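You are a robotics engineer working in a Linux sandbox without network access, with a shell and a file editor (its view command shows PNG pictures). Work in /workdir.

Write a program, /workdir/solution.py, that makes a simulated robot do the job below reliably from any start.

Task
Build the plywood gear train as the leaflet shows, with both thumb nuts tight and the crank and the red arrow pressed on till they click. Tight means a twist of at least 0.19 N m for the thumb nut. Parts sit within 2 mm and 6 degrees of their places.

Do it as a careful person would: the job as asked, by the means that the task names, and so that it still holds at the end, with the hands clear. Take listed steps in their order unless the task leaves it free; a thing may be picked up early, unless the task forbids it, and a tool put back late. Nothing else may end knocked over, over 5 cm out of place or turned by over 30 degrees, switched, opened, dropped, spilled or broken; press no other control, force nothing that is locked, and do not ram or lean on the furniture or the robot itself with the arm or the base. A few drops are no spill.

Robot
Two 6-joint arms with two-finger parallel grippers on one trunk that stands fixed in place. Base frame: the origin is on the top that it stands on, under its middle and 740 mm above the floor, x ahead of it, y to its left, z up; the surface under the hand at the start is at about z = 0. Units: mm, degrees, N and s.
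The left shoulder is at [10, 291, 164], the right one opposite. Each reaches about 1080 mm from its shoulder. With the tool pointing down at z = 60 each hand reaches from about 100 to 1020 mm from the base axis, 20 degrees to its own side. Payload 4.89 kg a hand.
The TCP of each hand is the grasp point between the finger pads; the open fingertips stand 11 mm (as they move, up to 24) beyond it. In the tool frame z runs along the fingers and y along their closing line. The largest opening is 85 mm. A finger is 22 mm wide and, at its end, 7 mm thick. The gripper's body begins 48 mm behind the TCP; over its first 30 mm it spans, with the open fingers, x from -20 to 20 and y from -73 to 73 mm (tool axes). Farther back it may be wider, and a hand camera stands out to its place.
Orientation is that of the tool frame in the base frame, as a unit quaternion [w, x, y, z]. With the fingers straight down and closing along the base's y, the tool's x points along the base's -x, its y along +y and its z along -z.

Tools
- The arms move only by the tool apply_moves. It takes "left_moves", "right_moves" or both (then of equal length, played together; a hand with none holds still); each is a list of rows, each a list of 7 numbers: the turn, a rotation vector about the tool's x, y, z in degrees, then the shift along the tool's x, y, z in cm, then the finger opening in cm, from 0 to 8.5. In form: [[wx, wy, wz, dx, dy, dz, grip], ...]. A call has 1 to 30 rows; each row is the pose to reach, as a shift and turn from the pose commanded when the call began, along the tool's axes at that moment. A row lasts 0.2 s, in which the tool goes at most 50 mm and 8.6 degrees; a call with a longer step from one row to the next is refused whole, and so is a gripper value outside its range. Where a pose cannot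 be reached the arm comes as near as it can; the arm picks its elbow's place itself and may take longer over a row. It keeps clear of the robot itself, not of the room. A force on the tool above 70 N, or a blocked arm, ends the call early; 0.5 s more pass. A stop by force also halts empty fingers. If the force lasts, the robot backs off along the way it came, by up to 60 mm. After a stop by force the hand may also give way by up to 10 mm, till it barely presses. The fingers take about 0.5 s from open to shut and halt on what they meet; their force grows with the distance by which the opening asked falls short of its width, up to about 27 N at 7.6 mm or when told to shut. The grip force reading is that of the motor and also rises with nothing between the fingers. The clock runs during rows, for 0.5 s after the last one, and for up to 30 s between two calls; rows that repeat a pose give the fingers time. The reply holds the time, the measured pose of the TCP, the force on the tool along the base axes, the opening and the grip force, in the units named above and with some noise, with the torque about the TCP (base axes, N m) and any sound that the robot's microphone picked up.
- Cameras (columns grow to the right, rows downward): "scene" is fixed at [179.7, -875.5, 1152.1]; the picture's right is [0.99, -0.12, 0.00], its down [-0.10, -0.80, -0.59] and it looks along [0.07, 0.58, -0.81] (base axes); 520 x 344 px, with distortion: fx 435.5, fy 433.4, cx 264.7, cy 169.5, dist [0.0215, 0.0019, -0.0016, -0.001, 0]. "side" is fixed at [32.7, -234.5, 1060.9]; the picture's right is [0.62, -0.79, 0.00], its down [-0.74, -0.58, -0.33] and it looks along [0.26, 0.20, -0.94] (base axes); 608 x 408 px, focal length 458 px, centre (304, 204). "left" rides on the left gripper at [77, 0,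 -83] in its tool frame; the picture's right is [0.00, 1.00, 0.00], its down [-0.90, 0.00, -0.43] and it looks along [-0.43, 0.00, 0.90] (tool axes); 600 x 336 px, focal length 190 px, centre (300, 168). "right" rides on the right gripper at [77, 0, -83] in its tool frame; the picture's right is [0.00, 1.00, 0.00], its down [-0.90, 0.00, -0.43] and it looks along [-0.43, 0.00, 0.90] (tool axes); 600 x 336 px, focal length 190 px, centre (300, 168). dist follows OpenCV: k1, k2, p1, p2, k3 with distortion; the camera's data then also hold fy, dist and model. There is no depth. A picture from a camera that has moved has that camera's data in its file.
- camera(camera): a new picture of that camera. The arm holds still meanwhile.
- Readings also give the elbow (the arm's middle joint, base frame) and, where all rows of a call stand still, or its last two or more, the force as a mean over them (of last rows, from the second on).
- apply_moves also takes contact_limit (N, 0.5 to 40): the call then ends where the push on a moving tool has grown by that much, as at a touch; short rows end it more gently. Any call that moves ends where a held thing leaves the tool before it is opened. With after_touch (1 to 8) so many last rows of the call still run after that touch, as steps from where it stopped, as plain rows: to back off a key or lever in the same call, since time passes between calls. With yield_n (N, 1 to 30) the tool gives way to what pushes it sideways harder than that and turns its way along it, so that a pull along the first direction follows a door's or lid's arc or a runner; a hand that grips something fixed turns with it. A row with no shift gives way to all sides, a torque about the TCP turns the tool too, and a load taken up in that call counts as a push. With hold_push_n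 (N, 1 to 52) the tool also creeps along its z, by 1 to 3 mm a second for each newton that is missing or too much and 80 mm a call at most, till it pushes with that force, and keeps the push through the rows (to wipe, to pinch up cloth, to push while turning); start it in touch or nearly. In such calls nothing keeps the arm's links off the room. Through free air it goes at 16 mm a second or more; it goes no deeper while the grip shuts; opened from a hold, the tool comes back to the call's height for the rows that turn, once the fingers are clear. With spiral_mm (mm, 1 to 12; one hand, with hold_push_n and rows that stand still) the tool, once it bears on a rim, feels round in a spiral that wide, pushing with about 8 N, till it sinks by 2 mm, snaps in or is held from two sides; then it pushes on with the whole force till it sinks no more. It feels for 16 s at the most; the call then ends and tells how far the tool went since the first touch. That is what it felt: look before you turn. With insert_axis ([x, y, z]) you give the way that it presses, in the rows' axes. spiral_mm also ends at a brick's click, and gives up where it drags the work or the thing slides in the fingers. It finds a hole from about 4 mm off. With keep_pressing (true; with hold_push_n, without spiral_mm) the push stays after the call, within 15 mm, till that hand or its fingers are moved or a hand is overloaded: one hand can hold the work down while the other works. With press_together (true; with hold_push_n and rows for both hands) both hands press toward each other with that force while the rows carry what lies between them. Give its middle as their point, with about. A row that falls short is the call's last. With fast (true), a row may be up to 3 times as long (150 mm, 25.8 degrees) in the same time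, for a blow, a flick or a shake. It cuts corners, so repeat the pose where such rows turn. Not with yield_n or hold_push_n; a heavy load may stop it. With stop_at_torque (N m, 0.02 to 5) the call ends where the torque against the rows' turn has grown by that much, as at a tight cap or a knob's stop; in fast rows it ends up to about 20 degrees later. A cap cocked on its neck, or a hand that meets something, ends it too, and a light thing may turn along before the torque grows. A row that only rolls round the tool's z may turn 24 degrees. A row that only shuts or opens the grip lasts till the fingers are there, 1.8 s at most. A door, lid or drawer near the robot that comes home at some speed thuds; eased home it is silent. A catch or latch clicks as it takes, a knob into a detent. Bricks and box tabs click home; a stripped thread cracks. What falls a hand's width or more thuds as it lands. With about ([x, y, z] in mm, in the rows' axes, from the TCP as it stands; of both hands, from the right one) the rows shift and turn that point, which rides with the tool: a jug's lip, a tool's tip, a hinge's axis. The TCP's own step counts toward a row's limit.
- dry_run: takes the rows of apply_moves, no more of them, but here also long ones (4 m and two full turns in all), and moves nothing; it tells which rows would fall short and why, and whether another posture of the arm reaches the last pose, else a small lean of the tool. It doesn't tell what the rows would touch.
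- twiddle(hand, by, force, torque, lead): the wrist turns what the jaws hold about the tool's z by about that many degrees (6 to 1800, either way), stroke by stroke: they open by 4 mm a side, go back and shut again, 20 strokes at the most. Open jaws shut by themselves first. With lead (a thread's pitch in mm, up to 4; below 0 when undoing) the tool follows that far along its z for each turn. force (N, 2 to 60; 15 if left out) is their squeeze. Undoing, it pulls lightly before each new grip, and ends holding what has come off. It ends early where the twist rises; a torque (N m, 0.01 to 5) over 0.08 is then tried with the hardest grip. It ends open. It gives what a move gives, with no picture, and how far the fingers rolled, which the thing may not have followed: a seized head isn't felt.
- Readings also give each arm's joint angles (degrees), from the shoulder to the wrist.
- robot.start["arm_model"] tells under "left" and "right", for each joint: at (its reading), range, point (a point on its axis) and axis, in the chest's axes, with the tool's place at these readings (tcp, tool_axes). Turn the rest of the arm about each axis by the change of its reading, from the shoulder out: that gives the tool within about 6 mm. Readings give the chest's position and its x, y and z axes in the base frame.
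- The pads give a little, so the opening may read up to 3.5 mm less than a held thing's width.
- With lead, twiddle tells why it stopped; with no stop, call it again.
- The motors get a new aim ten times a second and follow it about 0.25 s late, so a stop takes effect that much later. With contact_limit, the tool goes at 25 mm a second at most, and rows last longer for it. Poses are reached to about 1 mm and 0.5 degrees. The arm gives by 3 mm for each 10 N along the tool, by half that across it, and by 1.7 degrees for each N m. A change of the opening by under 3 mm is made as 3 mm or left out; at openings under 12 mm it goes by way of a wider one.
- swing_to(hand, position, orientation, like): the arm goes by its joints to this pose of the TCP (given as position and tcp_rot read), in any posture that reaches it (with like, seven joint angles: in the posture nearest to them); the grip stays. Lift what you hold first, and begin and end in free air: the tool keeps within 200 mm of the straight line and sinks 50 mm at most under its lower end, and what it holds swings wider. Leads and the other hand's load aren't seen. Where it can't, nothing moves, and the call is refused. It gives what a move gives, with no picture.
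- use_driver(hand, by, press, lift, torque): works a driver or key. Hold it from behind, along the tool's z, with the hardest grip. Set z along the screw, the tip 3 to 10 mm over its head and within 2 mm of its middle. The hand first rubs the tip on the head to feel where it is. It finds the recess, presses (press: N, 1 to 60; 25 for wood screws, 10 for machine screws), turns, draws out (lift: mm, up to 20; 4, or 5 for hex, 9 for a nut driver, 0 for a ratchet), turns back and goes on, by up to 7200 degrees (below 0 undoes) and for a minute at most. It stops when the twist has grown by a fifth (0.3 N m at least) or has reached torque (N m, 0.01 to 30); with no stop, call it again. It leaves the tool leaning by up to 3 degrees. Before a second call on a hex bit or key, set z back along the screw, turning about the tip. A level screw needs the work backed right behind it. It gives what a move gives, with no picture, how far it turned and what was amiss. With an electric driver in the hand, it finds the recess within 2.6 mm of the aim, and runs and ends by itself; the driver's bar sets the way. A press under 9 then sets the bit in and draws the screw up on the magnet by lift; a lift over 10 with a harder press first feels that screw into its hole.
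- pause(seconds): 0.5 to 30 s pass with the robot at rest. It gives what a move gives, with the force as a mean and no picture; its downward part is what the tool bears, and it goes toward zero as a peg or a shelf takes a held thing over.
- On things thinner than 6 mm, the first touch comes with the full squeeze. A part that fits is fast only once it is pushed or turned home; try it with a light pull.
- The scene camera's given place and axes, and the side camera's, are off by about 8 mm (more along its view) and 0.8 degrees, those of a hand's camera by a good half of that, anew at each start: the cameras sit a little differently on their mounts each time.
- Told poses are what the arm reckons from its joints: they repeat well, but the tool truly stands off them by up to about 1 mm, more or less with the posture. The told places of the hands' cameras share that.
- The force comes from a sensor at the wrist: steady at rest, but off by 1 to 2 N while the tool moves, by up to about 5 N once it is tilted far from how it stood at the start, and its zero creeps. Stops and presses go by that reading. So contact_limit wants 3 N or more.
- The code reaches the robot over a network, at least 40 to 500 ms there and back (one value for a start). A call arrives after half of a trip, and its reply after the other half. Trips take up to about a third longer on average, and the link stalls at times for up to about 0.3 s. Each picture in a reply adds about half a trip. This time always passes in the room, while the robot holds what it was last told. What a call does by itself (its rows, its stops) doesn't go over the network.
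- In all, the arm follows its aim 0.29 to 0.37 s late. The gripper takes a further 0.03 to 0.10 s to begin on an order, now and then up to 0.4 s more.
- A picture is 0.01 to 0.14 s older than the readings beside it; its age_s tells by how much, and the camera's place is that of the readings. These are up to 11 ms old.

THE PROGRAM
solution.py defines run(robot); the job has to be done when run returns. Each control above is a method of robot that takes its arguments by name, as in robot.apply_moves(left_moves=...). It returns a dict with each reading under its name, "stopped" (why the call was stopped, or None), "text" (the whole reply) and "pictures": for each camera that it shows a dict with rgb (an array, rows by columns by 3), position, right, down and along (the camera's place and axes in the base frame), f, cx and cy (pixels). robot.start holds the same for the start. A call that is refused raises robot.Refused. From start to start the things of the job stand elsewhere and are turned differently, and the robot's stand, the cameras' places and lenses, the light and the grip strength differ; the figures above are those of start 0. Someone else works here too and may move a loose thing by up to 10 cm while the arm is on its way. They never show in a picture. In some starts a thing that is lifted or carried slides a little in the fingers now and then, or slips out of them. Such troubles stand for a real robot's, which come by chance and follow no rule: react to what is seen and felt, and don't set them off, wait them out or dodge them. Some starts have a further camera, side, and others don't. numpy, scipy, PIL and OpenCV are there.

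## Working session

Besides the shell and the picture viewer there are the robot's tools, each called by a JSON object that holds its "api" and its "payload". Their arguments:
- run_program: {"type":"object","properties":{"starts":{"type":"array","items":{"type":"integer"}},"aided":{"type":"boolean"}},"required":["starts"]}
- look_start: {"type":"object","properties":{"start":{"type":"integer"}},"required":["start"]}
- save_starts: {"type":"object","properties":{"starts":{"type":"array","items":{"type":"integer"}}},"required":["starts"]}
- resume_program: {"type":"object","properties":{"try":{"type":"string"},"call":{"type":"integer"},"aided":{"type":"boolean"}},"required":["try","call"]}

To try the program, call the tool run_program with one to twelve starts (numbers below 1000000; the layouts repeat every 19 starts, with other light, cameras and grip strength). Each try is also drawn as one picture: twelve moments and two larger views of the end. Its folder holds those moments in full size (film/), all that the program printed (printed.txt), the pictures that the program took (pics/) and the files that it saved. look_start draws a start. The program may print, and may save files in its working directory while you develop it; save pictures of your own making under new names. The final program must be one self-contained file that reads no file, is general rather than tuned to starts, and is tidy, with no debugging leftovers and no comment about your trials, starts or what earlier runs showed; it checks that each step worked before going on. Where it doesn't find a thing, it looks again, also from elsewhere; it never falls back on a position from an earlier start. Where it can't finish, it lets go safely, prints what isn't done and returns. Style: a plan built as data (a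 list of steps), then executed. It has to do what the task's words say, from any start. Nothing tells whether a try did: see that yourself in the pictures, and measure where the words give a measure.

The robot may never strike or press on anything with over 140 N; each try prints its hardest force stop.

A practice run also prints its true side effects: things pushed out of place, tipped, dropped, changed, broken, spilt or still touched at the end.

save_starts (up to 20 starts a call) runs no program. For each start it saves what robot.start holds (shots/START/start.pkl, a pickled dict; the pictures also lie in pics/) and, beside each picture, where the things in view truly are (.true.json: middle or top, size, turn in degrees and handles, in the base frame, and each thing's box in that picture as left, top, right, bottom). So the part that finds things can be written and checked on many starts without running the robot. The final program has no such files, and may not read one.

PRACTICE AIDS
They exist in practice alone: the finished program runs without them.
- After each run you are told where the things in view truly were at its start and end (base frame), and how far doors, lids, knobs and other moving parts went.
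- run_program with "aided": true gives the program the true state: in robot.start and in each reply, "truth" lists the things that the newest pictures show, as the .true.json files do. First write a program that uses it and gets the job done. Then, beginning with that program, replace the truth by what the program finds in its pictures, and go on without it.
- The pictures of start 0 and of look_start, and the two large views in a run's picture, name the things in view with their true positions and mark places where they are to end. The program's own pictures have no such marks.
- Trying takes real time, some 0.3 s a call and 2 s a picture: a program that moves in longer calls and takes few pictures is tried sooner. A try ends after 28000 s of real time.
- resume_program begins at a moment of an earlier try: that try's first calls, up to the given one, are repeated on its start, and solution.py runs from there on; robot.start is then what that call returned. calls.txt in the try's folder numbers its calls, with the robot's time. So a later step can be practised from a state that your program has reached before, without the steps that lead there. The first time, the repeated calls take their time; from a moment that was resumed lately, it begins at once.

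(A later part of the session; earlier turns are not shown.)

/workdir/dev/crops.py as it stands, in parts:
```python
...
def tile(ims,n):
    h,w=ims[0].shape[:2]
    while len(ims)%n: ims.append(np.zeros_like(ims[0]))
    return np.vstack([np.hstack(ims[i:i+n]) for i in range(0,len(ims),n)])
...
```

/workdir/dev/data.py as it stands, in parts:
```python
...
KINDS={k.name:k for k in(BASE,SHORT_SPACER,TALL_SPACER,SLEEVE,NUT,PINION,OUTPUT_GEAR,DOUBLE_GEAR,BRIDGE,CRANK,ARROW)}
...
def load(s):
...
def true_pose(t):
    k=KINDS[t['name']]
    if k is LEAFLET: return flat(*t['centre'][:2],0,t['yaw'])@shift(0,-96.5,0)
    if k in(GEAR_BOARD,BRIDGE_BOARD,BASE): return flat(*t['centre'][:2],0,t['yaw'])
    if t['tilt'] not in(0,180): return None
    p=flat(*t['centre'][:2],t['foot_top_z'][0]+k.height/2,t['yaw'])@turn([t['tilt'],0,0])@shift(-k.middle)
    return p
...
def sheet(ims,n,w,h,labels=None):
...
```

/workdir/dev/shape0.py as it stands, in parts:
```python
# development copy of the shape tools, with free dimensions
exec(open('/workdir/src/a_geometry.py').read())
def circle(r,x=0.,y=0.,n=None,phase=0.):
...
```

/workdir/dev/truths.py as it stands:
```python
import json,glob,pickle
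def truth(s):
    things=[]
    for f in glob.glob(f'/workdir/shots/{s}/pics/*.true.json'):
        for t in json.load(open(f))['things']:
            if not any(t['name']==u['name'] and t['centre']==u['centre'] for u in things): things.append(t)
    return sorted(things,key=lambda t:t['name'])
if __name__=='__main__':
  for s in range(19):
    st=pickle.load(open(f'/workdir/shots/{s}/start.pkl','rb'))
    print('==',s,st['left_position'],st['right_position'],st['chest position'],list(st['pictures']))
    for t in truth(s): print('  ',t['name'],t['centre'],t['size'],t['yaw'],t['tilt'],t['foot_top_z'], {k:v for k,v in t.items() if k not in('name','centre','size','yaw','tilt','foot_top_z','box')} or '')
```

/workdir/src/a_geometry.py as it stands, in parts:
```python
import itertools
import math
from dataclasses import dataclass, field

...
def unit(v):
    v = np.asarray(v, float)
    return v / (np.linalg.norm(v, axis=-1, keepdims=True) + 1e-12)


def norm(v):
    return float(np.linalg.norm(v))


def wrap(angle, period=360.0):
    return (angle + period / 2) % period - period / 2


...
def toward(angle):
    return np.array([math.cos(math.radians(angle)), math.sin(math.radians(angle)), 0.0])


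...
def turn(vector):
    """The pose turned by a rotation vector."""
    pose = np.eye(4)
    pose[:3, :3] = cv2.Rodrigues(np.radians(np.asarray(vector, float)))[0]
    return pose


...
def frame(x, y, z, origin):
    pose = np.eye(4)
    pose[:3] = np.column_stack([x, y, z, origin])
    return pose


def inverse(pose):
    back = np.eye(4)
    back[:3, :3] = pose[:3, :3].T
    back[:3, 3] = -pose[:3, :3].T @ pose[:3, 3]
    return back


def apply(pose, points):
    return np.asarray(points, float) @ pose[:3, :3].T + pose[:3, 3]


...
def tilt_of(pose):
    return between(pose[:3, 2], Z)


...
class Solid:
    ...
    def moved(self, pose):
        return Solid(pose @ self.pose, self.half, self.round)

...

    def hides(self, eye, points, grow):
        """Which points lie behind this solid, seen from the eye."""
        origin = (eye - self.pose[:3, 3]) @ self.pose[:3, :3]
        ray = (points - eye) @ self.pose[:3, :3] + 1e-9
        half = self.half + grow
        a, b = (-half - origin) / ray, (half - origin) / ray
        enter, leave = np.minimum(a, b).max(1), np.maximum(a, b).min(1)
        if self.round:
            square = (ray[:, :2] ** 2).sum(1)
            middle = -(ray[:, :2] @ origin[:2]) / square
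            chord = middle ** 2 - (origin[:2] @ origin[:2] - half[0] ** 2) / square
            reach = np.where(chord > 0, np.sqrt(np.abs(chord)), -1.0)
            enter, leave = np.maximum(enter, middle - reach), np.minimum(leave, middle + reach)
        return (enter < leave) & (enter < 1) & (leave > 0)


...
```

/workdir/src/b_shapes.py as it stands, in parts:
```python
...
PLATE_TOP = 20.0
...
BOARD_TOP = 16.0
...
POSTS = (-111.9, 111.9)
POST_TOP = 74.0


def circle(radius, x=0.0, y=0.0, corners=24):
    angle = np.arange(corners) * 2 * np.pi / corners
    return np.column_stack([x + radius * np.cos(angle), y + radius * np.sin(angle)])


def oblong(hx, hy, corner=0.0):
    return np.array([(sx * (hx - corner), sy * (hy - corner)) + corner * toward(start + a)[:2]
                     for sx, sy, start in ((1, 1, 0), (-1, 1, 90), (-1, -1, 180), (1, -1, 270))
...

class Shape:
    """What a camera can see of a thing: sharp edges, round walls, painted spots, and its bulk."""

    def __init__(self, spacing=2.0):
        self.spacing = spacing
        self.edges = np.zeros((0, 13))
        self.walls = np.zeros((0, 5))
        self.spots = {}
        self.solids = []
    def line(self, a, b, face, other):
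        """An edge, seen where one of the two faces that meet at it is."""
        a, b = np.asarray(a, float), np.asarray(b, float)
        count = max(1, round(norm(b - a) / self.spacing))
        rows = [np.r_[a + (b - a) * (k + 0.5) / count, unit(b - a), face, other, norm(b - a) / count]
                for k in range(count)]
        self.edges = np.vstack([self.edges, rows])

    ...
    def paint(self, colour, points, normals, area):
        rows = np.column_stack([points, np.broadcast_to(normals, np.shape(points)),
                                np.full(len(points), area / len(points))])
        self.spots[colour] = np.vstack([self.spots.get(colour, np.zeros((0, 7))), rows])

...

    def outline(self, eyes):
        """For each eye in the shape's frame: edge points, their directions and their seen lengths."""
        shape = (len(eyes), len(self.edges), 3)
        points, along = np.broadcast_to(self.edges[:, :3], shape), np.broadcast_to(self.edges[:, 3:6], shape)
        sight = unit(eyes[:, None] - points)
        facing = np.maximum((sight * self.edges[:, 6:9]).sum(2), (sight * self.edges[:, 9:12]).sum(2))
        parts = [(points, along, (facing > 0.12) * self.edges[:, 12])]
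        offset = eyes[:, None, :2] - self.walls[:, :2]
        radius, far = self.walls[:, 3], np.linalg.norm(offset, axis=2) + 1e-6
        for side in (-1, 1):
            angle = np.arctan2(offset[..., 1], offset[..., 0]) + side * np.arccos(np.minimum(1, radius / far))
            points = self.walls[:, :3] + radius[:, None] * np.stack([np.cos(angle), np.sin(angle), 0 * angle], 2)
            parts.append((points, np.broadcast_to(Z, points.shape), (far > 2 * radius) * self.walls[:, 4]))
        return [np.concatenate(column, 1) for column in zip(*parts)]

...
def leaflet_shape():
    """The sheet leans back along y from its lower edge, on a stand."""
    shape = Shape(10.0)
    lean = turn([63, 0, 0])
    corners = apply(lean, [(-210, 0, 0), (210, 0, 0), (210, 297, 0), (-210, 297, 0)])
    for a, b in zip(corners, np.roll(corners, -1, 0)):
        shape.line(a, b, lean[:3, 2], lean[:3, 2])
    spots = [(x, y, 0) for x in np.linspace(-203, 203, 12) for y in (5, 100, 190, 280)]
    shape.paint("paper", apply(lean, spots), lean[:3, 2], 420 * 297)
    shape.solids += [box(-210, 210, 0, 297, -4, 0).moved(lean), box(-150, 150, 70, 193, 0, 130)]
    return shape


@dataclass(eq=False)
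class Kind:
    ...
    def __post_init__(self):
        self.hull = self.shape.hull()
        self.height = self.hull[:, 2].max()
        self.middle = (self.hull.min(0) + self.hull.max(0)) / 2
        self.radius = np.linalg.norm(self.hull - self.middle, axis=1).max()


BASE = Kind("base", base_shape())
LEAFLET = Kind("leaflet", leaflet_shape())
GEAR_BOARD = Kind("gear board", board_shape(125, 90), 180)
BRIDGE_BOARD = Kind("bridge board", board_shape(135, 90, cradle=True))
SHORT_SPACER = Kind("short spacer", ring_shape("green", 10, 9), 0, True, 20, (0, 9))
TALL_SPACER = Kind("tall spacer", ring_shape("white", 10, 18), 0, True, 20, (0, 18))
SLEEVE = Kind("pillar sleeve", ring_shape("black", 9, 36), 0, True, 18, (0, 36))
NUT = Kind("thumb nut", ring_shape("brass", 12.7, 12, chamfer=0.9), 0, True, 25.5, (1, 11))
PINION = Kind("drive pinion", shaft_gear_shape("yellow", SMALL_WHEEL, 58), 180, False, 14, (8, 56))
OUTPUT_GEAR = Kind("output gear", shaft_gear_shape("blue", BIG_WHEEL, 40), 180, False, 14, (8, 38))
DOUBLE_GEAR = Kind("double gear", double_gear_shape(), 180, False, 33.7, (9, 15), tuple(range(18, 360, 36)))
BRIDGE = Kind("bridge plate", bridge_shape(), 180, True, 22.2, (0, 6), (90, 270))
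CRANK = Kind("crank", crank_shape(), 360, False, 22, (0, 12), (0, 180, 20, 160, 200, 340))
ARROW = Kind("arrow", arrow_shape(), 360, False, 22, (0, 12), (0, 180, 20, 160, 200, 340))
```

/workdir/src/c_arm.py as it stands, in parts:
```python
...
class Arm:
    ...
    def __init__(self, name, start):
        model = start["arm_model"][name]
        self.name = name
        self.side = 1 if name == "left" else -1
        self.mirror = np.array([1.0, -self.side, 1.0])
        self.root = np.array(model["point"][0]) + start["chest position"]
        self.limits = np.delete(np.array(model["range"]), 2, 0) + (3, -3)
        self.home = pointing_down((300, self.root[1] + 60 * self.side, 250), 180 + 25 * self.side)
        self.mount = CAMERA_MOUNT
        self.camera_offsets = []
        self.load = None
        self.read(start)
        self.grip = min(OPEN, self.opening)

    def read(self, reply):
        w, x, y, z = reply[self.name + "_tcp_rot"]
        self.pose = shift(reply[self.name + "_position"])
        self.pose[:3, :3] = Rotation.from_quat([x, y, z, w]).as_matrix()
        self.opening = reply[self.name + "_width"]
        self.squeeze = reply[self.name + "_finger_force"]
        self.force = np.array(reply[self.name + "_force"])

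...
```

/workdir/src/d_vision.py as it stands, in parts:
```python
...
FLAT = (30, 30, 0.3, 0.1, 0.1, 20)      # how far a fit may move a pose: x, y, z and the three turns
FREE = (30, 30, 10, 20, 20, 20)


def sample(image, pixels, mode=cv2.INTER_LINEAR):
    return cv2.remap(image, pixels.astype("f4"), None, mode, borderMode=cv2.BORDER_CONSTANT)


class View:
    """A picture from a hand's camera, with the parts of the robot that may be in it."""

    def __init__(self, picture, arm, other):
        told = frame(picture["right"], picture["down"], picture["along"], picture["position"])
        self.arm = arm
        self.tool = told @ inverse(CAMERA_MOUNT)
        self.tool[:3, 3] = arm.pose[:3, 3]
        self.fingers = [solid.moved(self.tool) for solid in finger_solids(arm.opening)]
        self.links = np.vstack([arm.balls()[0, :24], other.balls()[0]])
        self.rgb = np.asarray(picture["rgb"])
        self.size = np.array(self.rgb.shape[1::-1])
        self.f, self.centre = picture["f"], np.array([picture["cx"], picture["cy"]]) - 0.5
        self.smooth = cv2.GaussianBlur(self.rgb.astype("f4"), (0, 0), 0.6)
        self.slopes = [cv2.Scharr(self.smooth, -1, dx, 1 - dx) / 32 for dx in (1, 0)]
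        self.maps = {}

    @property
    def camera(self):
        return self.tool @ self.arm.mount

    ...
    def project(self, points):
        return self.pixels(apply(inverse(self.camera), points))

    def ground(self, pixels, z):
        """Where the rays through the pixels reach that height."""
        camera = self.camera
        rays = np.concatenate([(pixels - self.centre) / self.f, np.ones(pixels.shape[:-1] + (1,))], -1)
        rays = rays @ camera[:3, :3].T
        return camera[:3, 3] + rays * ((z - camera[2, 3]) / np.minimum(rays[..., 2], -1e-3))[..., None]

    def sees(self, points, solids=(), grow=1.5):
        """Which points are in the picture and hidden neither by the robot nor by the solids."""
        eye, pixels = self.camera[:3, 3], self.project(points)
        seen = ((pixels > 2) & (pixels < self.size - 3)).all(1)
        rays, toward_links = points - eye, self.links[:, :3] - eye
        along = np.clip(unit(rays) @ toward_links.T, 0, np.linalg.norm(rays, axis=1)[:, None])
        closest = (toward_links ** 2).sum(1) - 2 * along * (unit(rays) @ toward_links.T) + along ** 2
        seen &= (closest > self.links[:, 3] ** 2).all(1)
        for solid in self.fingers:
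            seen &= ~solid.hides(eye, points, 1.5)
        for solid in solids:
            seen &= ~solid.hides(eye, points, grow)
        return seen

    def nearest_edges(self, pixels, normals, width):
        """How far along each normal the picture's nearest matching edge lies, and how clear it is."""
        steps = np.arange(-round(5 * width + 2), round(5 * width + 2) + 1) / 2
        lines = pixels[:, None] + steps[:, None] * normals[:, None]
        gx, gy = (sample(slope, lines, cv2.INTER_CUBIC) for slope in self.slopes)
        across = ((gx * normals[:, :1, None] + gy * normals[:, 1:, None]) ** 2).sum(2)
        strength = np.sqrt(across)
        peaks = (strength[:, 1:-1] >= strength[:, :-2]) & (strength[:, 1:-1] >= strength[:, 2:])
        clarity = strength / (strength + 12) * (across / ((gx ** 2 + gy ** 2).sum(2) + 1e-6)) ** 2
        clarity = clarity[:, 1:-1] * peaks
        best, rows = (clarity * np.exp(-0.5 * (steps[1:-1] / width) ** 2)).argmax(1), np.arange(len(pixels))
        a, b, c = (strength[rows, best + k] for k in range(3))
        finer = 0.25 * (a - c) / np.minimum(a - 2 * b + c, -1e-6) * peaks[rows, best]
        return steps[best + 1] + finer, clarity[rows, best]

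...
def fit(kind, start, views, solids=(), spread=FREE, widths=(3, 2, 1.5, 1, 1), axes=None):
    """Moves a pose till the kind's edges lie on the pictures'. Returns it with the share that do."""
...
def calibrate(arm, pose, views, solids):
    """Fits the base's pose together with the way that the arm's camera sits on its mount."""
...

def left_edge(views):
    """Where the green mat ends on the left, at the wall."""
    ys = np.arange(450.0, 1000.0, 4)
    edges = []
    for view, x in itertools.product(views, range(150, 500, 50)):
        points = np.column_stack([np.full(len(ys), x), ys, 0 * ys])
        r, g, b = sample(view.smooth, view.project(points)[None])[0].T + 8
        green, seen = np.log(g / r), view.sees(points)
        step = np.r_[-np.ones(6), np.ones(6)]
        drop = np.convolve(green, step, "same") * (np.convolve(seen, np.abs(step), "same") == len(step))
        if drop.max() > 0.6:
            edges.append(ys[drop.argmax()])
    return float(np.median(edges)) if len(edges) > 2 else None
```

```bash
cd /workdir; sed -i 's/lean = turn(\[63, 0, 0\])/lean = shift(0, 0, 5) @ turn([60.2, 0, 0])/' src/b_shapes.py; cat > dev/c4.py <<'E'
import pickle,numpy as np,cv2,collections
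D=pickle.load(open('/workdir/dev/colours.pkl','rb'))
L=lambda c:np.log(c+6)
def uv(c): l=L(c); return np.stack([l[...,0]-l[...,1],l[...,2]-l[...,1]],-1)
ref={}
for key in {(d[0],d[1]) for d in D}:
    ref[key]=np.median(uv(np.vstack([d[4] for d in D if (d[0],d[1])==key and d[3]=='mat' and d[6]=='high'])),0)
    g=np.median(uv(np.vstack([d[4] for d in D if (d[0],d[1])==key and d[3]=='grey'])),0)
    print(key,ref[key].round(2),g.round(2),(ref[key]-g).round(2),np.median(np.vstack([d[4] for d in D if (d[0],d[1])==key and d[3]=='mat']),0).round(0),end=' | ')
    ref[key]=g
C={'mat':(0,110,0),'green':(0,255,0),'grey':(130,130,130),'white':(255,255,0),'black':(0,0,0),'wood':(120,180,220),'yellow':(0,220,255),'brass':(255,0,255),'brown':(0,70,150),'red':(0,0,255),'blue':(255,0,0),'paper':(200,200,255)}
ims=[]
for mode in(0,1):
    im=np.full((800,800,3),255,'u1')
    px=lambda p:(int(330+p[0]*280),int(250-p[1]*280))
    for t in np.arange(-2,2,.5): cv2.line(im,px((t,-3)),px((t,3)),(220,220,220) if t else (120,120,120)); cv2.line(im,px((-3,t)),px((3,t)),(220,220,220) if t else (120,120,120))
    for d in sorted(D,key=lambda d:d[3] not in('mat','grey','paper')):
        if d[3]=='paper' or (d[2]=='base' and d[3]=='white'): continue
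        for c in ([np.median(d[4][m],0) for m in (d[5]>.5,d[5]<.5) if m.sum()>2] if d[3]!='mat' else d[4][:6]):
            cv2.circle(im,px(uv(c)-mode*ref[d[0],d[1]]),2,C[d[3]],-1)
    ims.append(im)
cv2.imwrite('/workdir/v/a.png',np.hstack(ims))
E
python dev/c4.py
```

```text
(26, 'left') [-0.2  -0.19] [ 0.1  -0.09] [-0.3 -0.1] [63. 75. 62.] | (24, 'right') [-0.22 -0.17] [ 0.06 -0.04] [-0.28 -0.13] [75. 94. 78.] | (28, 'left') [-0.18 -0.21] [ 0.07 -0.09] [-0.26 -0.12] [ 99. 122.  97.] | (30, 'left') [-0.26 -0.12] [ 0.02 -0.  ] [-0.28 -0.11] [ 81. 106.  94.] | (19, 'left') [-0.22 -0.25] [ 0.06 -0.14] [-0.28 -0.12] [ 79. 102.  78.] | (28, 'right') [-0.21 -0.19] [ 0.06 -0.07] [-0.26 -0.13] [ 96. 120.  98.] | (19, 'right') [-0.25 -0.18] [ 0.02 -0.04] [-0.27 -0.14] [ 96. 125. 104.] | (30, 'right') [-0.28 -0.1 ] [0.   0.03] [-0.29 -0.13] [ 86. 116. 105.] | (23, 'left') [-0.13 -0.26] [ 0.15 -0.13] [-0.29 -0.13] [46. 54. 40.] | (34, 'left') [-0.23 -0.13] [ 0.03 -0.03] [-0.26 -0.11] [102. 132. 114.] | (23, 'right') [-0.29 -0.15] [ 0.   -0.01] [-0.29 -0.14] [ 74. 101.  87.] | (34, 'right') [-0.24 -0.15] [ 0.05 -0.02] [-0.29 -0.13] [105. 135. 115.] | (25, 'left') [-0.16 -0.18] [ 0.08 -0.07] [-0.25 -0.1 ] [ 93. 112.  92.] | (20, 'left') [-0.2  -0.22] [ 0.08 -0.1 ] [-0.28 -0.11] [64. 79. 62.] | (25, 'right') [-0.14 -0.19] [ 0.11 -0.07] [-0.25 -0.12] [115. 129. 107.] | (31, 'left') [-0.22 -0.14] [ 0.04 -0.03] [-0.26 -0.11] [ 89. 114.  97.] | (22, 'left') [-0.22 -0.21] [ 0.06 -0.08] [-0.28 -0.13] [ 95. 121.  96.] | (31, 'right') [-0.29 -0.13] [-0.01  0.  ] [-0.28 -0.14] [ 99. 135. 118.] | (22, 'right') [-0.21 -0.24] [ 0.07 -0.1 ] [-0.28 -0.13] [ 97. 120.  94.] | (24, 'left') [-0.18 -0.22] [ 0.11 -0.11] [-0.29 -0.11] [ 87. 105.  83.] | 
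```

View /workdir/v/a.png

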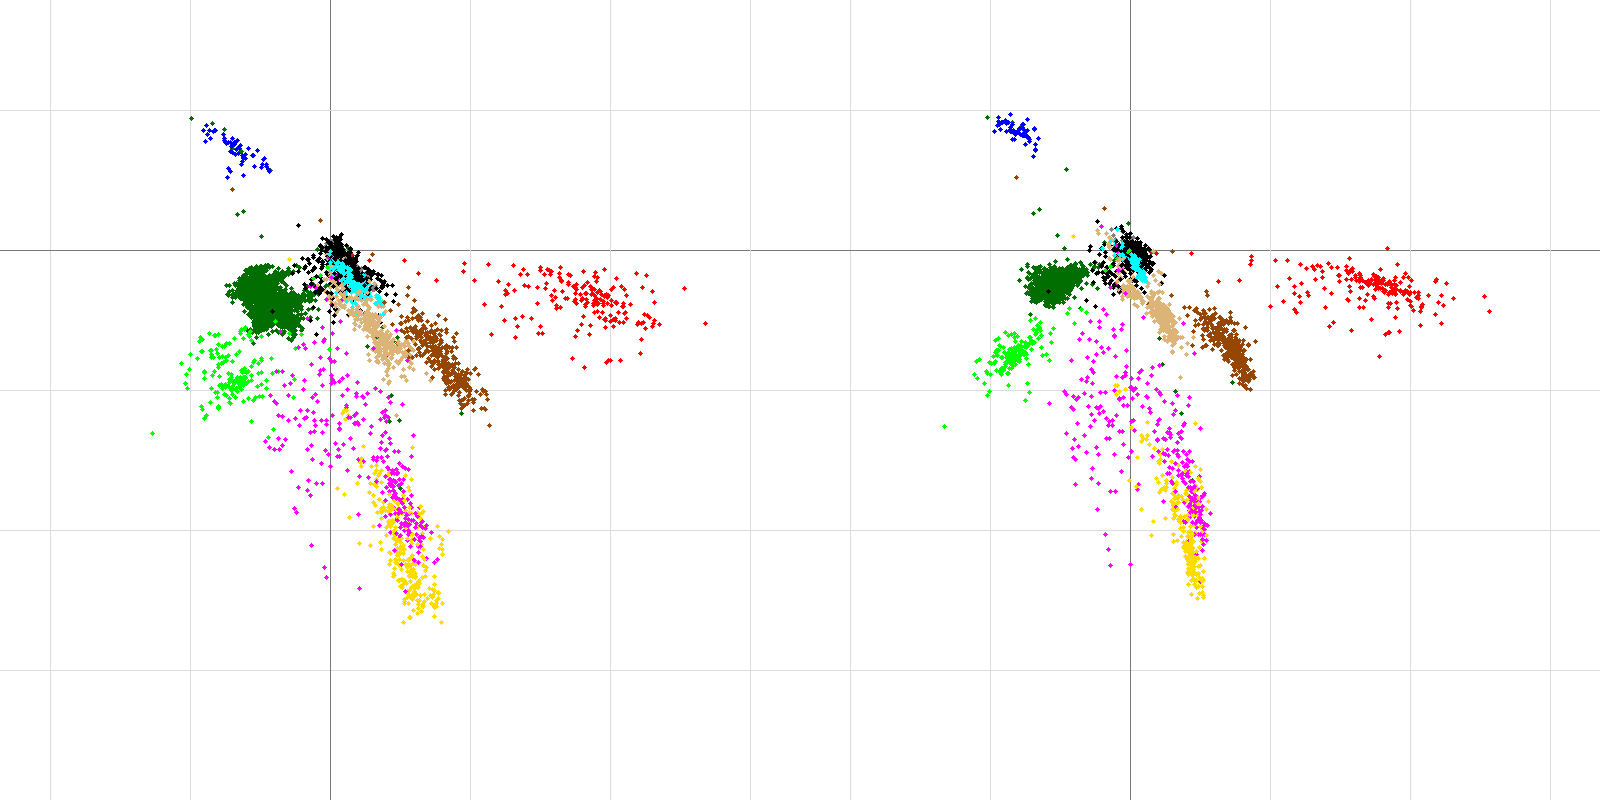

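```bash
cd /workdir; python - <<'E'
s=open('src/b_shapes.py').read()
s=s.replace('''    def outline(self, eyes):
        """For each eye in the shape's frame: edge points, their directions and their seen lengths."""
        shape = (len(eyes), len(self.edges), 3)
        points, along = np.broadcast_to(self.edges[:, :3], shape), np.broadcast_to(self.edges[:, 3:6], shape)
        sight = unit(eyes[:, None] - points)
        facing = np.maximum((sight * self.edges[:, 6:9]).sum(2), (sight * self.edges[:, 9:12]).sum(2))
        parts = [(points, along, (facing > 0.12) * self.edges[:, 12])]
''','''    def outline(self, eyes, step=1):
        """For each eye in the shape's frame: edge points, their directions and their seen lengths."""
        edges = self.edges[::step]
        points, along = (np.broadcast_to(edges[:, k:k + 3], (len(eyes), len(edges), 3)) for k in (0, 3))
        facing = np.maximum(unit(eyes) @ edges[:, 6:9].T, unit(eyes) @ edges[:, 9:12].T) if step > 1 else np.maximum(
            *((unit(eyes[:, None] - points) * edges[:, k:k + 3]).sum(2) for k in (6, 9)))
        parts = [(points, along, (facing > 0.12) * edges[:, 12] * step)]
''').replace('''        facing = np.maximum(unit(eyes) @ edges[:, 6:9].T, unit(eyes) @ edges[:, 9:12].T) if step > 1 else np.maximum(
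            *((unit(eyes[:, None] - points) * edges[:, k:k + 3]).sum(2) for k in (6, 9)))
''','''        facing = np.maximum(*(cosines(eyes, edges[:, :3], edges[:, k:k + 3]) for k in (6, 9)))
''')
s=s.replace('''class Shape:''','''def cosines(eyes, points, normals):
    """How squarely each eye looks at each point's face."""
    squares = (eyes ** 2).sum(1)[:, None] - 2 * eyes @ points.T + (points ** 2).sum(1)
    return (eyes @ normals.T - (points * normals).sum(1)) / np.sqrt(squares + 1e-6)


class Shape:''')
s=s.replace('''    spots = [(x, y, 0) for x in np.linspace(-203, 203, 12) for y in (5, 100, 190, 280)]
    shape.paint("paper", apply(lean, spots), lean[:3, 2], 420 * 297)
''','''    spots = [(x, y, 0) for x in np.linspace(-200, 200, 12) for y in (8, 30, 100)]
    shape.paint("paper", apply(lean, spots), Z, 1.0)
    around = [(x, -10, 0) for x in np.linspace(-200, 200, 12)]
    around += [(x, y, 0) for x in (-250, -235, -220, 220, 235, 250) for y in (5, 15)]
    shape.paint("mat", np.array(around), Z, 1.0)
''')
s=s.replace('''        self.radius = np.linalg.norm(self.hull - self.middle, axis=1).max()
''','''        self.radius = np.linalg.norm(self.hull - self.middle, axis=1).max()


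@dataclass(eq=False)
class Thing:
    """A thing on the table."""
    kind: Kind
    pose: np.ndarray

    @property
    def middle(self):
        return apply(self.pose, self.kind.middle)

    def solids(self):
        return [solid.moved(self.pose) for solid in self.kind.shape.solids]
''')
open('src/b_shapes.py','w').write(s)
s=open('src/c_arm.py').read()
s=s.replace("        self.camera_offsets = []\n        self.load = None\n","        self.cast = np.zeros(2)\n        self.load, self.hold = None, np.eye(4)\n")
open('src/c_arm.py','w').write(s)
s=open('src/d_vision.py').read()
s=s.replace('''FREE = (30, 30, 10, 20, 20, 20)
''','''FREE = (30, 30, 10, 20, 20, 20)
PAINTS = {      # log(red / green) and log(blue / green) of a pale and a deep shade, and the spread round them
    "mat": ((-0.18, -0.08), (-0.31, -0.14), 0.09), "green": ((-0.38, -0.33), (-0.55, -0.5), 0.12),
    "grey": ((0, 0), (0.01, -0.01), 0.09), "white": ((0, 0), (0.05, -0.08), 0.1),
    "black": ((-0.04, -0.02), (0.03, 0), 0.15), "wood": ((0.01, -0.15), (0.16, -0.32), 0.1),
    "brown": ((0.28, -0.25), (0.42, -0.48), 0.11), "red": ((0.62, -0.1), (1.3, -0.2), 0.22),
    "yellow": ((0.08, -0.7), (0.27, -1.3), 0.22), "brass": ((-0.03, -0.47), (0.22, -1.1), 0.23),
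    "blue": ((-0.3, 0.3), (-0.6, 0.6), 0.2),
}
''')
s=s.replace('''def sample(image''','''def ramp(value, low, high):
    return np.clip((value - low) / (high - low), 0, 1)


def sample(image''')
s=s.replace('''        self.slopes = [cv2.Scharr(self.smooth, -1, dx, 1 - dx) / 32 for dx in (1, 0)]
        self.maps = {}
''','''        self.light = self.smooth.mean(2)
        faint = 3 + 0.09 * cv2.blur(self.light, (9, 9))[..., None]
        self.slopes = [cv2.Scharr(self.smooth, -1, dx, 1 - dx) / (32 * faint) for dx in (1, 0)]
        logs = np.log(self.smooth + 6)
        self.chroma = logs[..., ::2] - logs[..., 1:2]
        self.paints = {}
''').replace("strength / (strength + 12) *","strength / (strength + 1) *")
s=s.replace('''    def nearest_edges(''','''    def paint(self, colour):
        """How well each pixel agrees with the colour, from 0 to 1."""
        if colour == "paper":
            return 1 - self.paint("mat")
        if colour not in self.paints:
            pale, deep, spread = map(np.float32, PAINTS[colour])
            off = self.chroma - np.float32(self.arm.cast) - pale
            off -= np.clip(off @ (deep - pale) / norm(deep - pale) ** 2, 0, 1)[..., None] * (deep - pale)
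            agreement = 1 / (1 + ((off ** 2).sum(2) / spread ** 2) ** 2)
            if colour in ("white", "grey", "wood", "brass", "yellow"):
                glare = ramp(self.smooth[..., 1], 232, 248)
                agreement = np.maximum(agreement, glare * (0.9 if colour in ("white", "wood") else 0.6))
            if colour in ("white", "black"):
                contrast = self.light / (cv2.medianBlur(self.light.astype("u1"), 81) + 1.0)
                agreement *= ramp(contrast, 0.9, 1.2) if colour == "white" else ramp(contrast, 0.9, 0.65)
            self.paints[colour] = agreement.astype("f4")
        return self.paints[colour]

    @functools.cached_property
    def edge_maps(self):
        """For eight directions, stacked: how clear an edge of that direction is near each pixel."""
        gx, gy = self.slopes
        xx, xy, yy = (gx * gx).sum(2), (gx * gy).sum(2), (gy * gy).sum(2)
        maps = []
        for c, s, _ in (np.float32(toward(22.5 * k)) for k in range(8)):
            across = np.maximum(xx * s * s - 2 * xy * c * s + yy * c * c, 0)
            clarity = across / (across + 1) * (across / (xx + yy + 1e-6)) ** 3
            maps.append(np.maximum(clarity, 1.2 * cv2.GaussianBlur(clarity, (0, 0), 2)).astype("f2"))
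        return np.array(maps)

    def open_pixels(self, solids):
        """Where in the picture the table is hidden neither by the robot nor by the solids."""
        pixels = np.dstack(np.meshgrid(*(np.arange(1.5, size, 4) for size in self.size)))
        seen = self.sees(self.ground(pixels, 0).reshape(-1, 3), solids).reshape(pixels.shape[:2])
        return cv2.resize(seen.astype("f4"), tuple(self.size))

    def nearest_edges(''')
s=s.replace("seen = ((pixels > 2) & (pixels < self.size - 3)).all(1)","seen = ((pixels > 1) & (pixels < self.size - 2)).all(1)")
s=s.replace('''def left_edge(views):''','''def colour_cast(view):
    """How far the camera's colours are off, judged by the mat."""
    table = np.array([(x, y, 0) for x in range(130, 480, 10) for y in range(-450, 550, 10)], float)
    chroma = sample(view.chroma, view.project(table[view.sees(table)])[None])[0]
    green = np.array([-0.22, -0.18])
    for spread in (0.25, 0.15, 0.1, 0.1):
        green = np.median(chroma[np.linalg.norm(chroma - green, axis=1) < spread], axis=0)
    return green - (-0.28, -0.125)


def left_edge(views):''')
s=s.replace('''        r, g, b = sample(view.smooth, view.project(points)[None])[0].T + 8
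        green, seen = np.log(g / r), view.sees(points)
''','''        green, seen = -sample(view.chroma, view.project(points)[None])[0, :, 0], view.sees(points)
''')
open('src/d_vision.py','w').write(s)
s=open('src/a_geometry.py').read()
s=s.replace("import itertools","import functools\nimport itertools").replace("dataclass, field","dataclass")
open('src/a_geometry.py','w').write(s)
E
cat > src/d_vision2.py <<'E'


# ----------------------------------------------------------------------------
# Searching: colour tells where to look, and many poses are tried there.
# ----------------------------------------------------------------------------

TABLE = (90, 560, -700, 760)        # where things are looked for: x and y from and to
SUPPORTS = {GEAR_BOARD: BOARD_TOP, BRIDGE_BOARD: BOARD_TOP, BASE: PLATE_TOP}


def rotations(vectors):
    return Rotation.from_rotvec(vectors, degrees=True).as_matrix()


class Search:
    """A search in some pictures, among things that are already known."""

    def __init__(self, views, known):
        self.views = views
        self.known = []
        self.solids = []
        self.open = {view: view.open_pixels([]) for view in views}
        self.random = np.random.default_rng(0)
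        for thing in known:
            self.add(thing)

    def add(self, thing):
        """What a known thing covers in the pictures is left out from now on; boards are searched on."""
        self.known.append(thing)
        if thing.kind not in (GEAR_BOARD, BRIDGE_BOARD):
            self.solids += thing.solids()
            for view, solid in itertools.product(self.views, thing.solids()):
                corners = apply(inverse(view.camera) @ solid.pose, solid.corners(1.0))
                if corners[:, 2].max() > 30:
                    corners[:, 2] = np.maximum(corners[:, 2], 30)
                    cv2.fillConvexPoly(self.open[view], cv2.convexHull(view.pixels(corners).round().astype("i4")), 0)

    def floor(self, points):
        """The height of what lies under the points."""
        heights = np.zeros(points.shape[:-1])
        for thing in self.known:
            if thing.kind in SUPPORTS:
                local = np.abs((points[..., :2] - thing.pose[:2, 3]) @ thing.pose[:2, :2])
                heights[(local < thing.kind.shape.solids[0].half[:2] - 2.5).all(-1)] = SUPPORTS[thing.kind]
        return heights

    def resting(self, kind, turns, anchor, places):
        """Poses with these turns, with the anchor point over these places, let down onto the table."""
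        poses = np.tile(np.eye(4), (len(turns), 1, 1))
        poses[:, :3, :3] = turns
        poses[:, :2, 3] = places - (turns @ anchor)[:, :2]
        if kind not in SUPPORTS and kind is not LEAFLET:
            hull = kind.hull @ turns.transpose(0, 2, 1) + poses[:, None, :3, 3]
            poses[:, 2, 3] = (self.floor(hull) - hull[..., 2]).max(1)
        return poses

    def seeds(self, kind, area):
        """Places in the area with a patch of the kind's colour, the likeliest first."""
        colour, anchor, size = kind.patch
        step = max(2.5, size / 12)
        grid = np.dstack(np.meshgrid(np.arange(*area[:2], step), np.arange(*area[2:], step), 0.0))
        grid[..., 2] = self.floor(grid) + anchor[2]
        total, weight = 0, 0.02
        for view in self.views:
            pixels = view.project(grid)
            seen = sample(self.open[view], pixels) * (250 / np.linalg.norm(grid - view.camera[:3, 3], axis=2)) ** 3
            total, weight = total + seen * sample(view.paint(colour), pixels), weight + seen
        middle, around = (cv2.GaussianBlur(total / weight, (0, 0), k * size / step) for k in (0.4, 1.2))
        response = middle - around
        peaks = (response > 0.07) & (response >= cv2.dilate(response, np.ones((1 + int(2 * size / step),) * 2)))
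        return grid[peaks][np.argsort(-response[peaks])]

    def best_views(self, kind, place, count):
        """The views that show most of the kind at that place."""
        ring = place + np.column_stack([circle(0.7 * kind.radius, corners=12), np.zeros(12)])
        worth = {view: sample(self.open[view], view.project(ring)[None]).mean() ** 2
                 / (norm(view.camera[:3, 3] - place) + kind.radius) for view in self.views}
        ranked = sorted(self.views, key=worth.get, reverse=True)[:count]
        return [view for view in ranked if worth[view] > 0.4 * worth[ranked[0]]]

    def scores(self, kind, poses, views):
        """How much of the right colours and edges each pose covers."""
        shape, total = kind.shape, np.zeros(len(poses))
        for view in views:
            local = inverse(view.camera) @ poses
            turns, origins = local[:, :3, :3].transpose(0, 2, 1), local[:, None, :3, 3]
            eyes = -(origins @ local[:, :3, :3])[:, 0]
            for colour, spots in shape.spots.items():
                pixels = view.pixels(spots[:, :3] @ turns + origins)
                worth = (sample(view.paint(colour), pixels) - 0.4) * sample(self.open[view], pixels)
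                area = np.maximum(cosines(eyes, spots[:, :3], spots[:, 3:6]), 0) * spots[:, 6]
                total += 2 * (worth * area).sum(1) / spots[:, 6].sum() / len(shape.spots)
            points, along, lengths = shape.outline(eyes, 1 + len(shape.edges) // 130 * 2)
            points = points @ turns + origins
            pixels = view.pixels(points)
            along = (view.pixels(points + along @ turns) - pixels) * points[..., 2:] / view.f
            sector = np.round(np.arctan2(along[..., 1], along[..., 0]) * 8 / np.pi).astype(int) % 8
            column, row = np.moveaxis(np.clip(pixels + 0.5, 0, view.size - 1).astype(int), 2, 0)
            worth = (view.edge_maps[sector, row, column] - 0.3) * sample(self.open[view], pixels)
            total += 2 * (worth * lengths * np.linalg.norm(along, axis=2)).sum(1) / shape.edges[:, 12].sum()
        return total / len(views)

    def climb(self, kind, turns, seed, views, tilting, keep=10, brood=20):
        """Starts from each turn at the seed and improves the best poses by trial. Returns them, the best first."""
        _, anchor, size = kind.patch
        places = seed[:2] + self.random.normal(0, 0.2 * size, (len(turns), 2))
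        poses = self.resting(kind, turns, anchor, places)
        poses = poses[np.argsort(-self.scores(kind, poses, views))[:keep]]
        for scale in (1, 0.8, 0.6, 0.4, 0.3, 0.2, 0.12, 0.07):
            young = np.repeat(poses, brood, 0)
            steps = self.random.normal(0, scale, (len(young), 5)) * (np.arange(len(young)) % brood > 0)[:, None]
            turns = rotations(steps[:, 2:] * (12 * tilting, 12 * tilting, 14)) @ young[:, :3, :3]
            places = (young[:, :3, :3] @ anchor + young[:, :3, 3])[:, :2] + steps[:, :2] * (2 + 0.2 * size)
            young = self.resting(kind, turns, anchor, places)
            scores = self.scores(kind, young, views).reshape(-1, brood)
            poses = young[scores.argmax(1) + brood * np.arange(len(scores))]
        return poses[np.argsort(-scores.max(1))]

    def polish(self, kind, pose, views):
        """Fits a pose to the edges. Returns it and how sure it is."""
        if kind.period:
            spins = pose @ np.array([turn(angle * Z) for angle in np.arange(0, kind.period, 2.0)])
            pose = spins[self.scores(kind, spins, views).argmax()]
        level = wrap(tilt_of(pose), 180) ** 2 < 1
        large = kind.radius > 100
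        widths = (8, 5, 3, 2, 1.5, 1, 1) if large else (2.5, 2, 1.5, 1, 1)
        pose, support = fit(kind, pose, views, self.solids, FLAT if level else LYING, widths)
        return pose, support + 0.3 * self.scores(kind, pose[None], views)[0]

    def examine(self, kind, seed):
        """The pose that fits best at the seed, and how sure it is."""
        large = kind.radius > 100
        views = self.best_views(kind, seed, 4 if large else 3)
        if not views:
            return None, 0.0
        upright = rotations(np.outer(np.arange(0, 360, 3), Z))
        starts = [(upright, False)]
        if kind not in SUPPORTS and kind is not LEAFLET:
            starts.append((Rotation.random(700, self.random).as_matrix(), True))
            if not kind.reversible:
                starts.append((upright @ rotations([180, 0, 0]), False))
        found = []
        for turns, tilting in starts:
            poses = self.climb(kind, turns, seed, views, tilting, keep=12 if tilting else 6)
            for pose in poses[:3 if tilting or large else 1]:
                pose, sure = self.polish(kind, pose, views)
                found.append((pose, sure - 0.03 * tilting))
        return max(found, key=lambda result: result[1])
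E
python - <<'E'
s=open('/workdir/src/a_geometry.py').read()
s=s.replace('''    def hides(self''','''    def corners(self, grow):
        """Points whose hull is the solid, grown a little, in its own frame."""
        ring = [toward(a)[:2] for a in range(0, 360, 30)] if self.round else itertools.product((-1, 1), repeat=2)
        return np.array([(x, y, z) for x, y in ring for z in (-1, 1)]) * (self.half + grow)

    def hides(self''')
open('/workdir/src/a_geometry.py','w').write(s)
s=open('/workdir/src/b_shapes.py').read()
s=s.replace('''        self.radius = np.linalg.norm(self.hull - self.middle, axis=1).max()
''','''        self.radius = np.linalg.norm(self.hull - self.middle, axis=1).max()
        colour = next(colour for colour in PAINTS if colour in self.shape.spots)
        spots = self.shape.spots[colour]
        self.patch = colour, spots[:, :3].mean(0), math.sqrt(spots[:, :2].var(0).sum()) * 1.2
''')
v=open('/workdir/src/d_vision.py').read()
a=v.index('PAINTS = {'); b=v.index('}\n',a)+2
v=v[:a]+v[b:]
v=v.replace("FREE = (30, 30, 10, 20, 20, 20)\n","LYING = (30, 30, 1, 20, 20, 20)\nFREE = (30, 30, 10, 20, 20, 20)\n")
v=v.replace('''        if colour == "paper":
            return 1 - self.paint("mat")
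''','')
open('/workdir/src/d_vision.py','w').write(v)
s=s.replace('''POST_TOP = 74.0
''','''POST_TOP = 74.0
PAINTS = {      # log(red / green) and log(blue / green) of a pale and a deep shade, and the spread round them
    "red": ((0.62, -0.1), (1.3, -0.2), 0.22), "blue": ((-0.3, 0.3), (-0.6, 0.6), 0.2),
    "yellow": ((0.08, -0.7), (0.27, -1.3), 0.22), "brass": ((-0.03, -0.47), (0.22, -1.1), 0.23),
    "green": ((-0.38, -0.33), (-0.55, -0.5), 0.12), "brown": ((0.28, -0.25), (0.42, -0.48), 0.11),
    "wood": ((0.01, -0.15), (0.16, -0.32), 0.1), "black": ((-0.04, -0.02), (0.03, 0), 0.15),
    "white": ((0, 0), (0.05, -0.08), 0.1), "grey": ((0, 0), (0.01, -0.01), 0.09),
    "paper": ((0.02, -0.04), (0.2, -0.3), 0.14), "mat": ((-0.18, -0.08), (-0.31, -0.14), 0.09),
}
''')
open('/workdir/src/b_shapes.py','w').write(s)
E
cat >> dev/data.py <<'E'
def prepared(s):
    A,V,T=load(s); b=true_pose([t for t in T if 'base' in t['name']][0]); ok=[]
    for n,a in A.items():
        a.cast=colour_cast([v for v in V if v.arm is a][0])
        vs=[v for v in V if v.arm is a and v.tag in('base','low')]
        if vs: calibrate(a,b,vs,[]); ok.append(a)
    return A,[v for v in V if v.arm in ok],T
E
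cat > dev/c5.py <<'E'
exec(open('/workdir/dev/data.py').read())
for k in KINDS.values(): print(k.name,k.patch,len(k.shape.edges),len(k.hull))
ims=[];lab=[]
for s,i in((23,7),(25,23),(34,19)):
    A,V,T=prepared(s); v=V[i]; print(A['left'].cast,A['right'].cast)
    ims.append(v.rgb[...,::-1]); lab.append(s)
    for cs in(('red','yellow','blue'),('brown','green','black'),('wood','brass','white'),('paper','mat','grey')):
        ims.append((np.dstack([v.paint(c) for c in cs])[...,::-1]*255).astype('u1')); lab.append(cs)
    ims.append((np.clip(v.edge_maps.max(0),0,1)*255*(.5+.5*v.open_pixels([]))).astype('u1')); lab.append('')
cv2.imwrite('v/a.png',sheet(ims,3,520,291,lab))
E
python dev/c5.py
```

```text
base ('brown', array([1.89478063e-14, 7.00000000e+00, 2.00000000e+01]), 98.86769855813283) 276 544
short spacer ('green', array([ 0.08579136, -0.17354896,  4.5       ]), 10.099268768963622) 68 32
tall spacer ('white', array([ 0.08579136, -0.17354896,  9.        ]), 10.099268768963622) 68 48
pillar sleeve ('black', array([ 0.08214253, -0.1544466 , 18.        ]), 9.152329449275433) 68 64
thumb nut ('brass', array([ 0.09570195, -0.2249581 ,  6.        ]), 12.680754645842947) 116 32
drive pinion ('yellow', array([ 0.0722379 , -0.23821245,  3.        ]), 12.016071428639217) 172 120
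output gear ('blue', array([ 0.03499136, -0.49372922,  3.        ]), 21.613329455772497) 340 104
double gear ('yellow', array([ 0.03061183, -0.25313692, 15.        ]), 11.337617820669683) 356 64
bridge plate ('wood', array([0., 0., 3.]), 88.84053129062207) 424 220
crank ('brown', array([  0.07729267, -12.51515632,   9.68571429]), 18.199800711110456) 154 76
arrow ('red', array([ 0.09290986, -4.3816433 ,  5.34782609]), 14.350139994158676) 136 60
base ('brown', array([1.89478063e-14, 7.00000000e+00, 2.00000000e+01]), 98.86769855813283) 276 544
gear board ('grey', array([ 0.,  0., 16.]), 113.8709645670422) 114 132
bridge board ('grey', array([ 0.,  0., 16.]), 120.30139293814157) 118 160
leaflet ('paper', array([6.31593543e-15, 2.28608022e+01, 4.49172109e+01]), 152.44062662448326) 144 688
[ 0.14952287 -0.12181984] [-0.00347358 -0.01616451]
[ 0.10561392 -0.0563709 ] [ 0.12901729 -0.08209787]
[ 0.05107716 -0.0031663 ] [ 0.05042432 -0.02753496]
```

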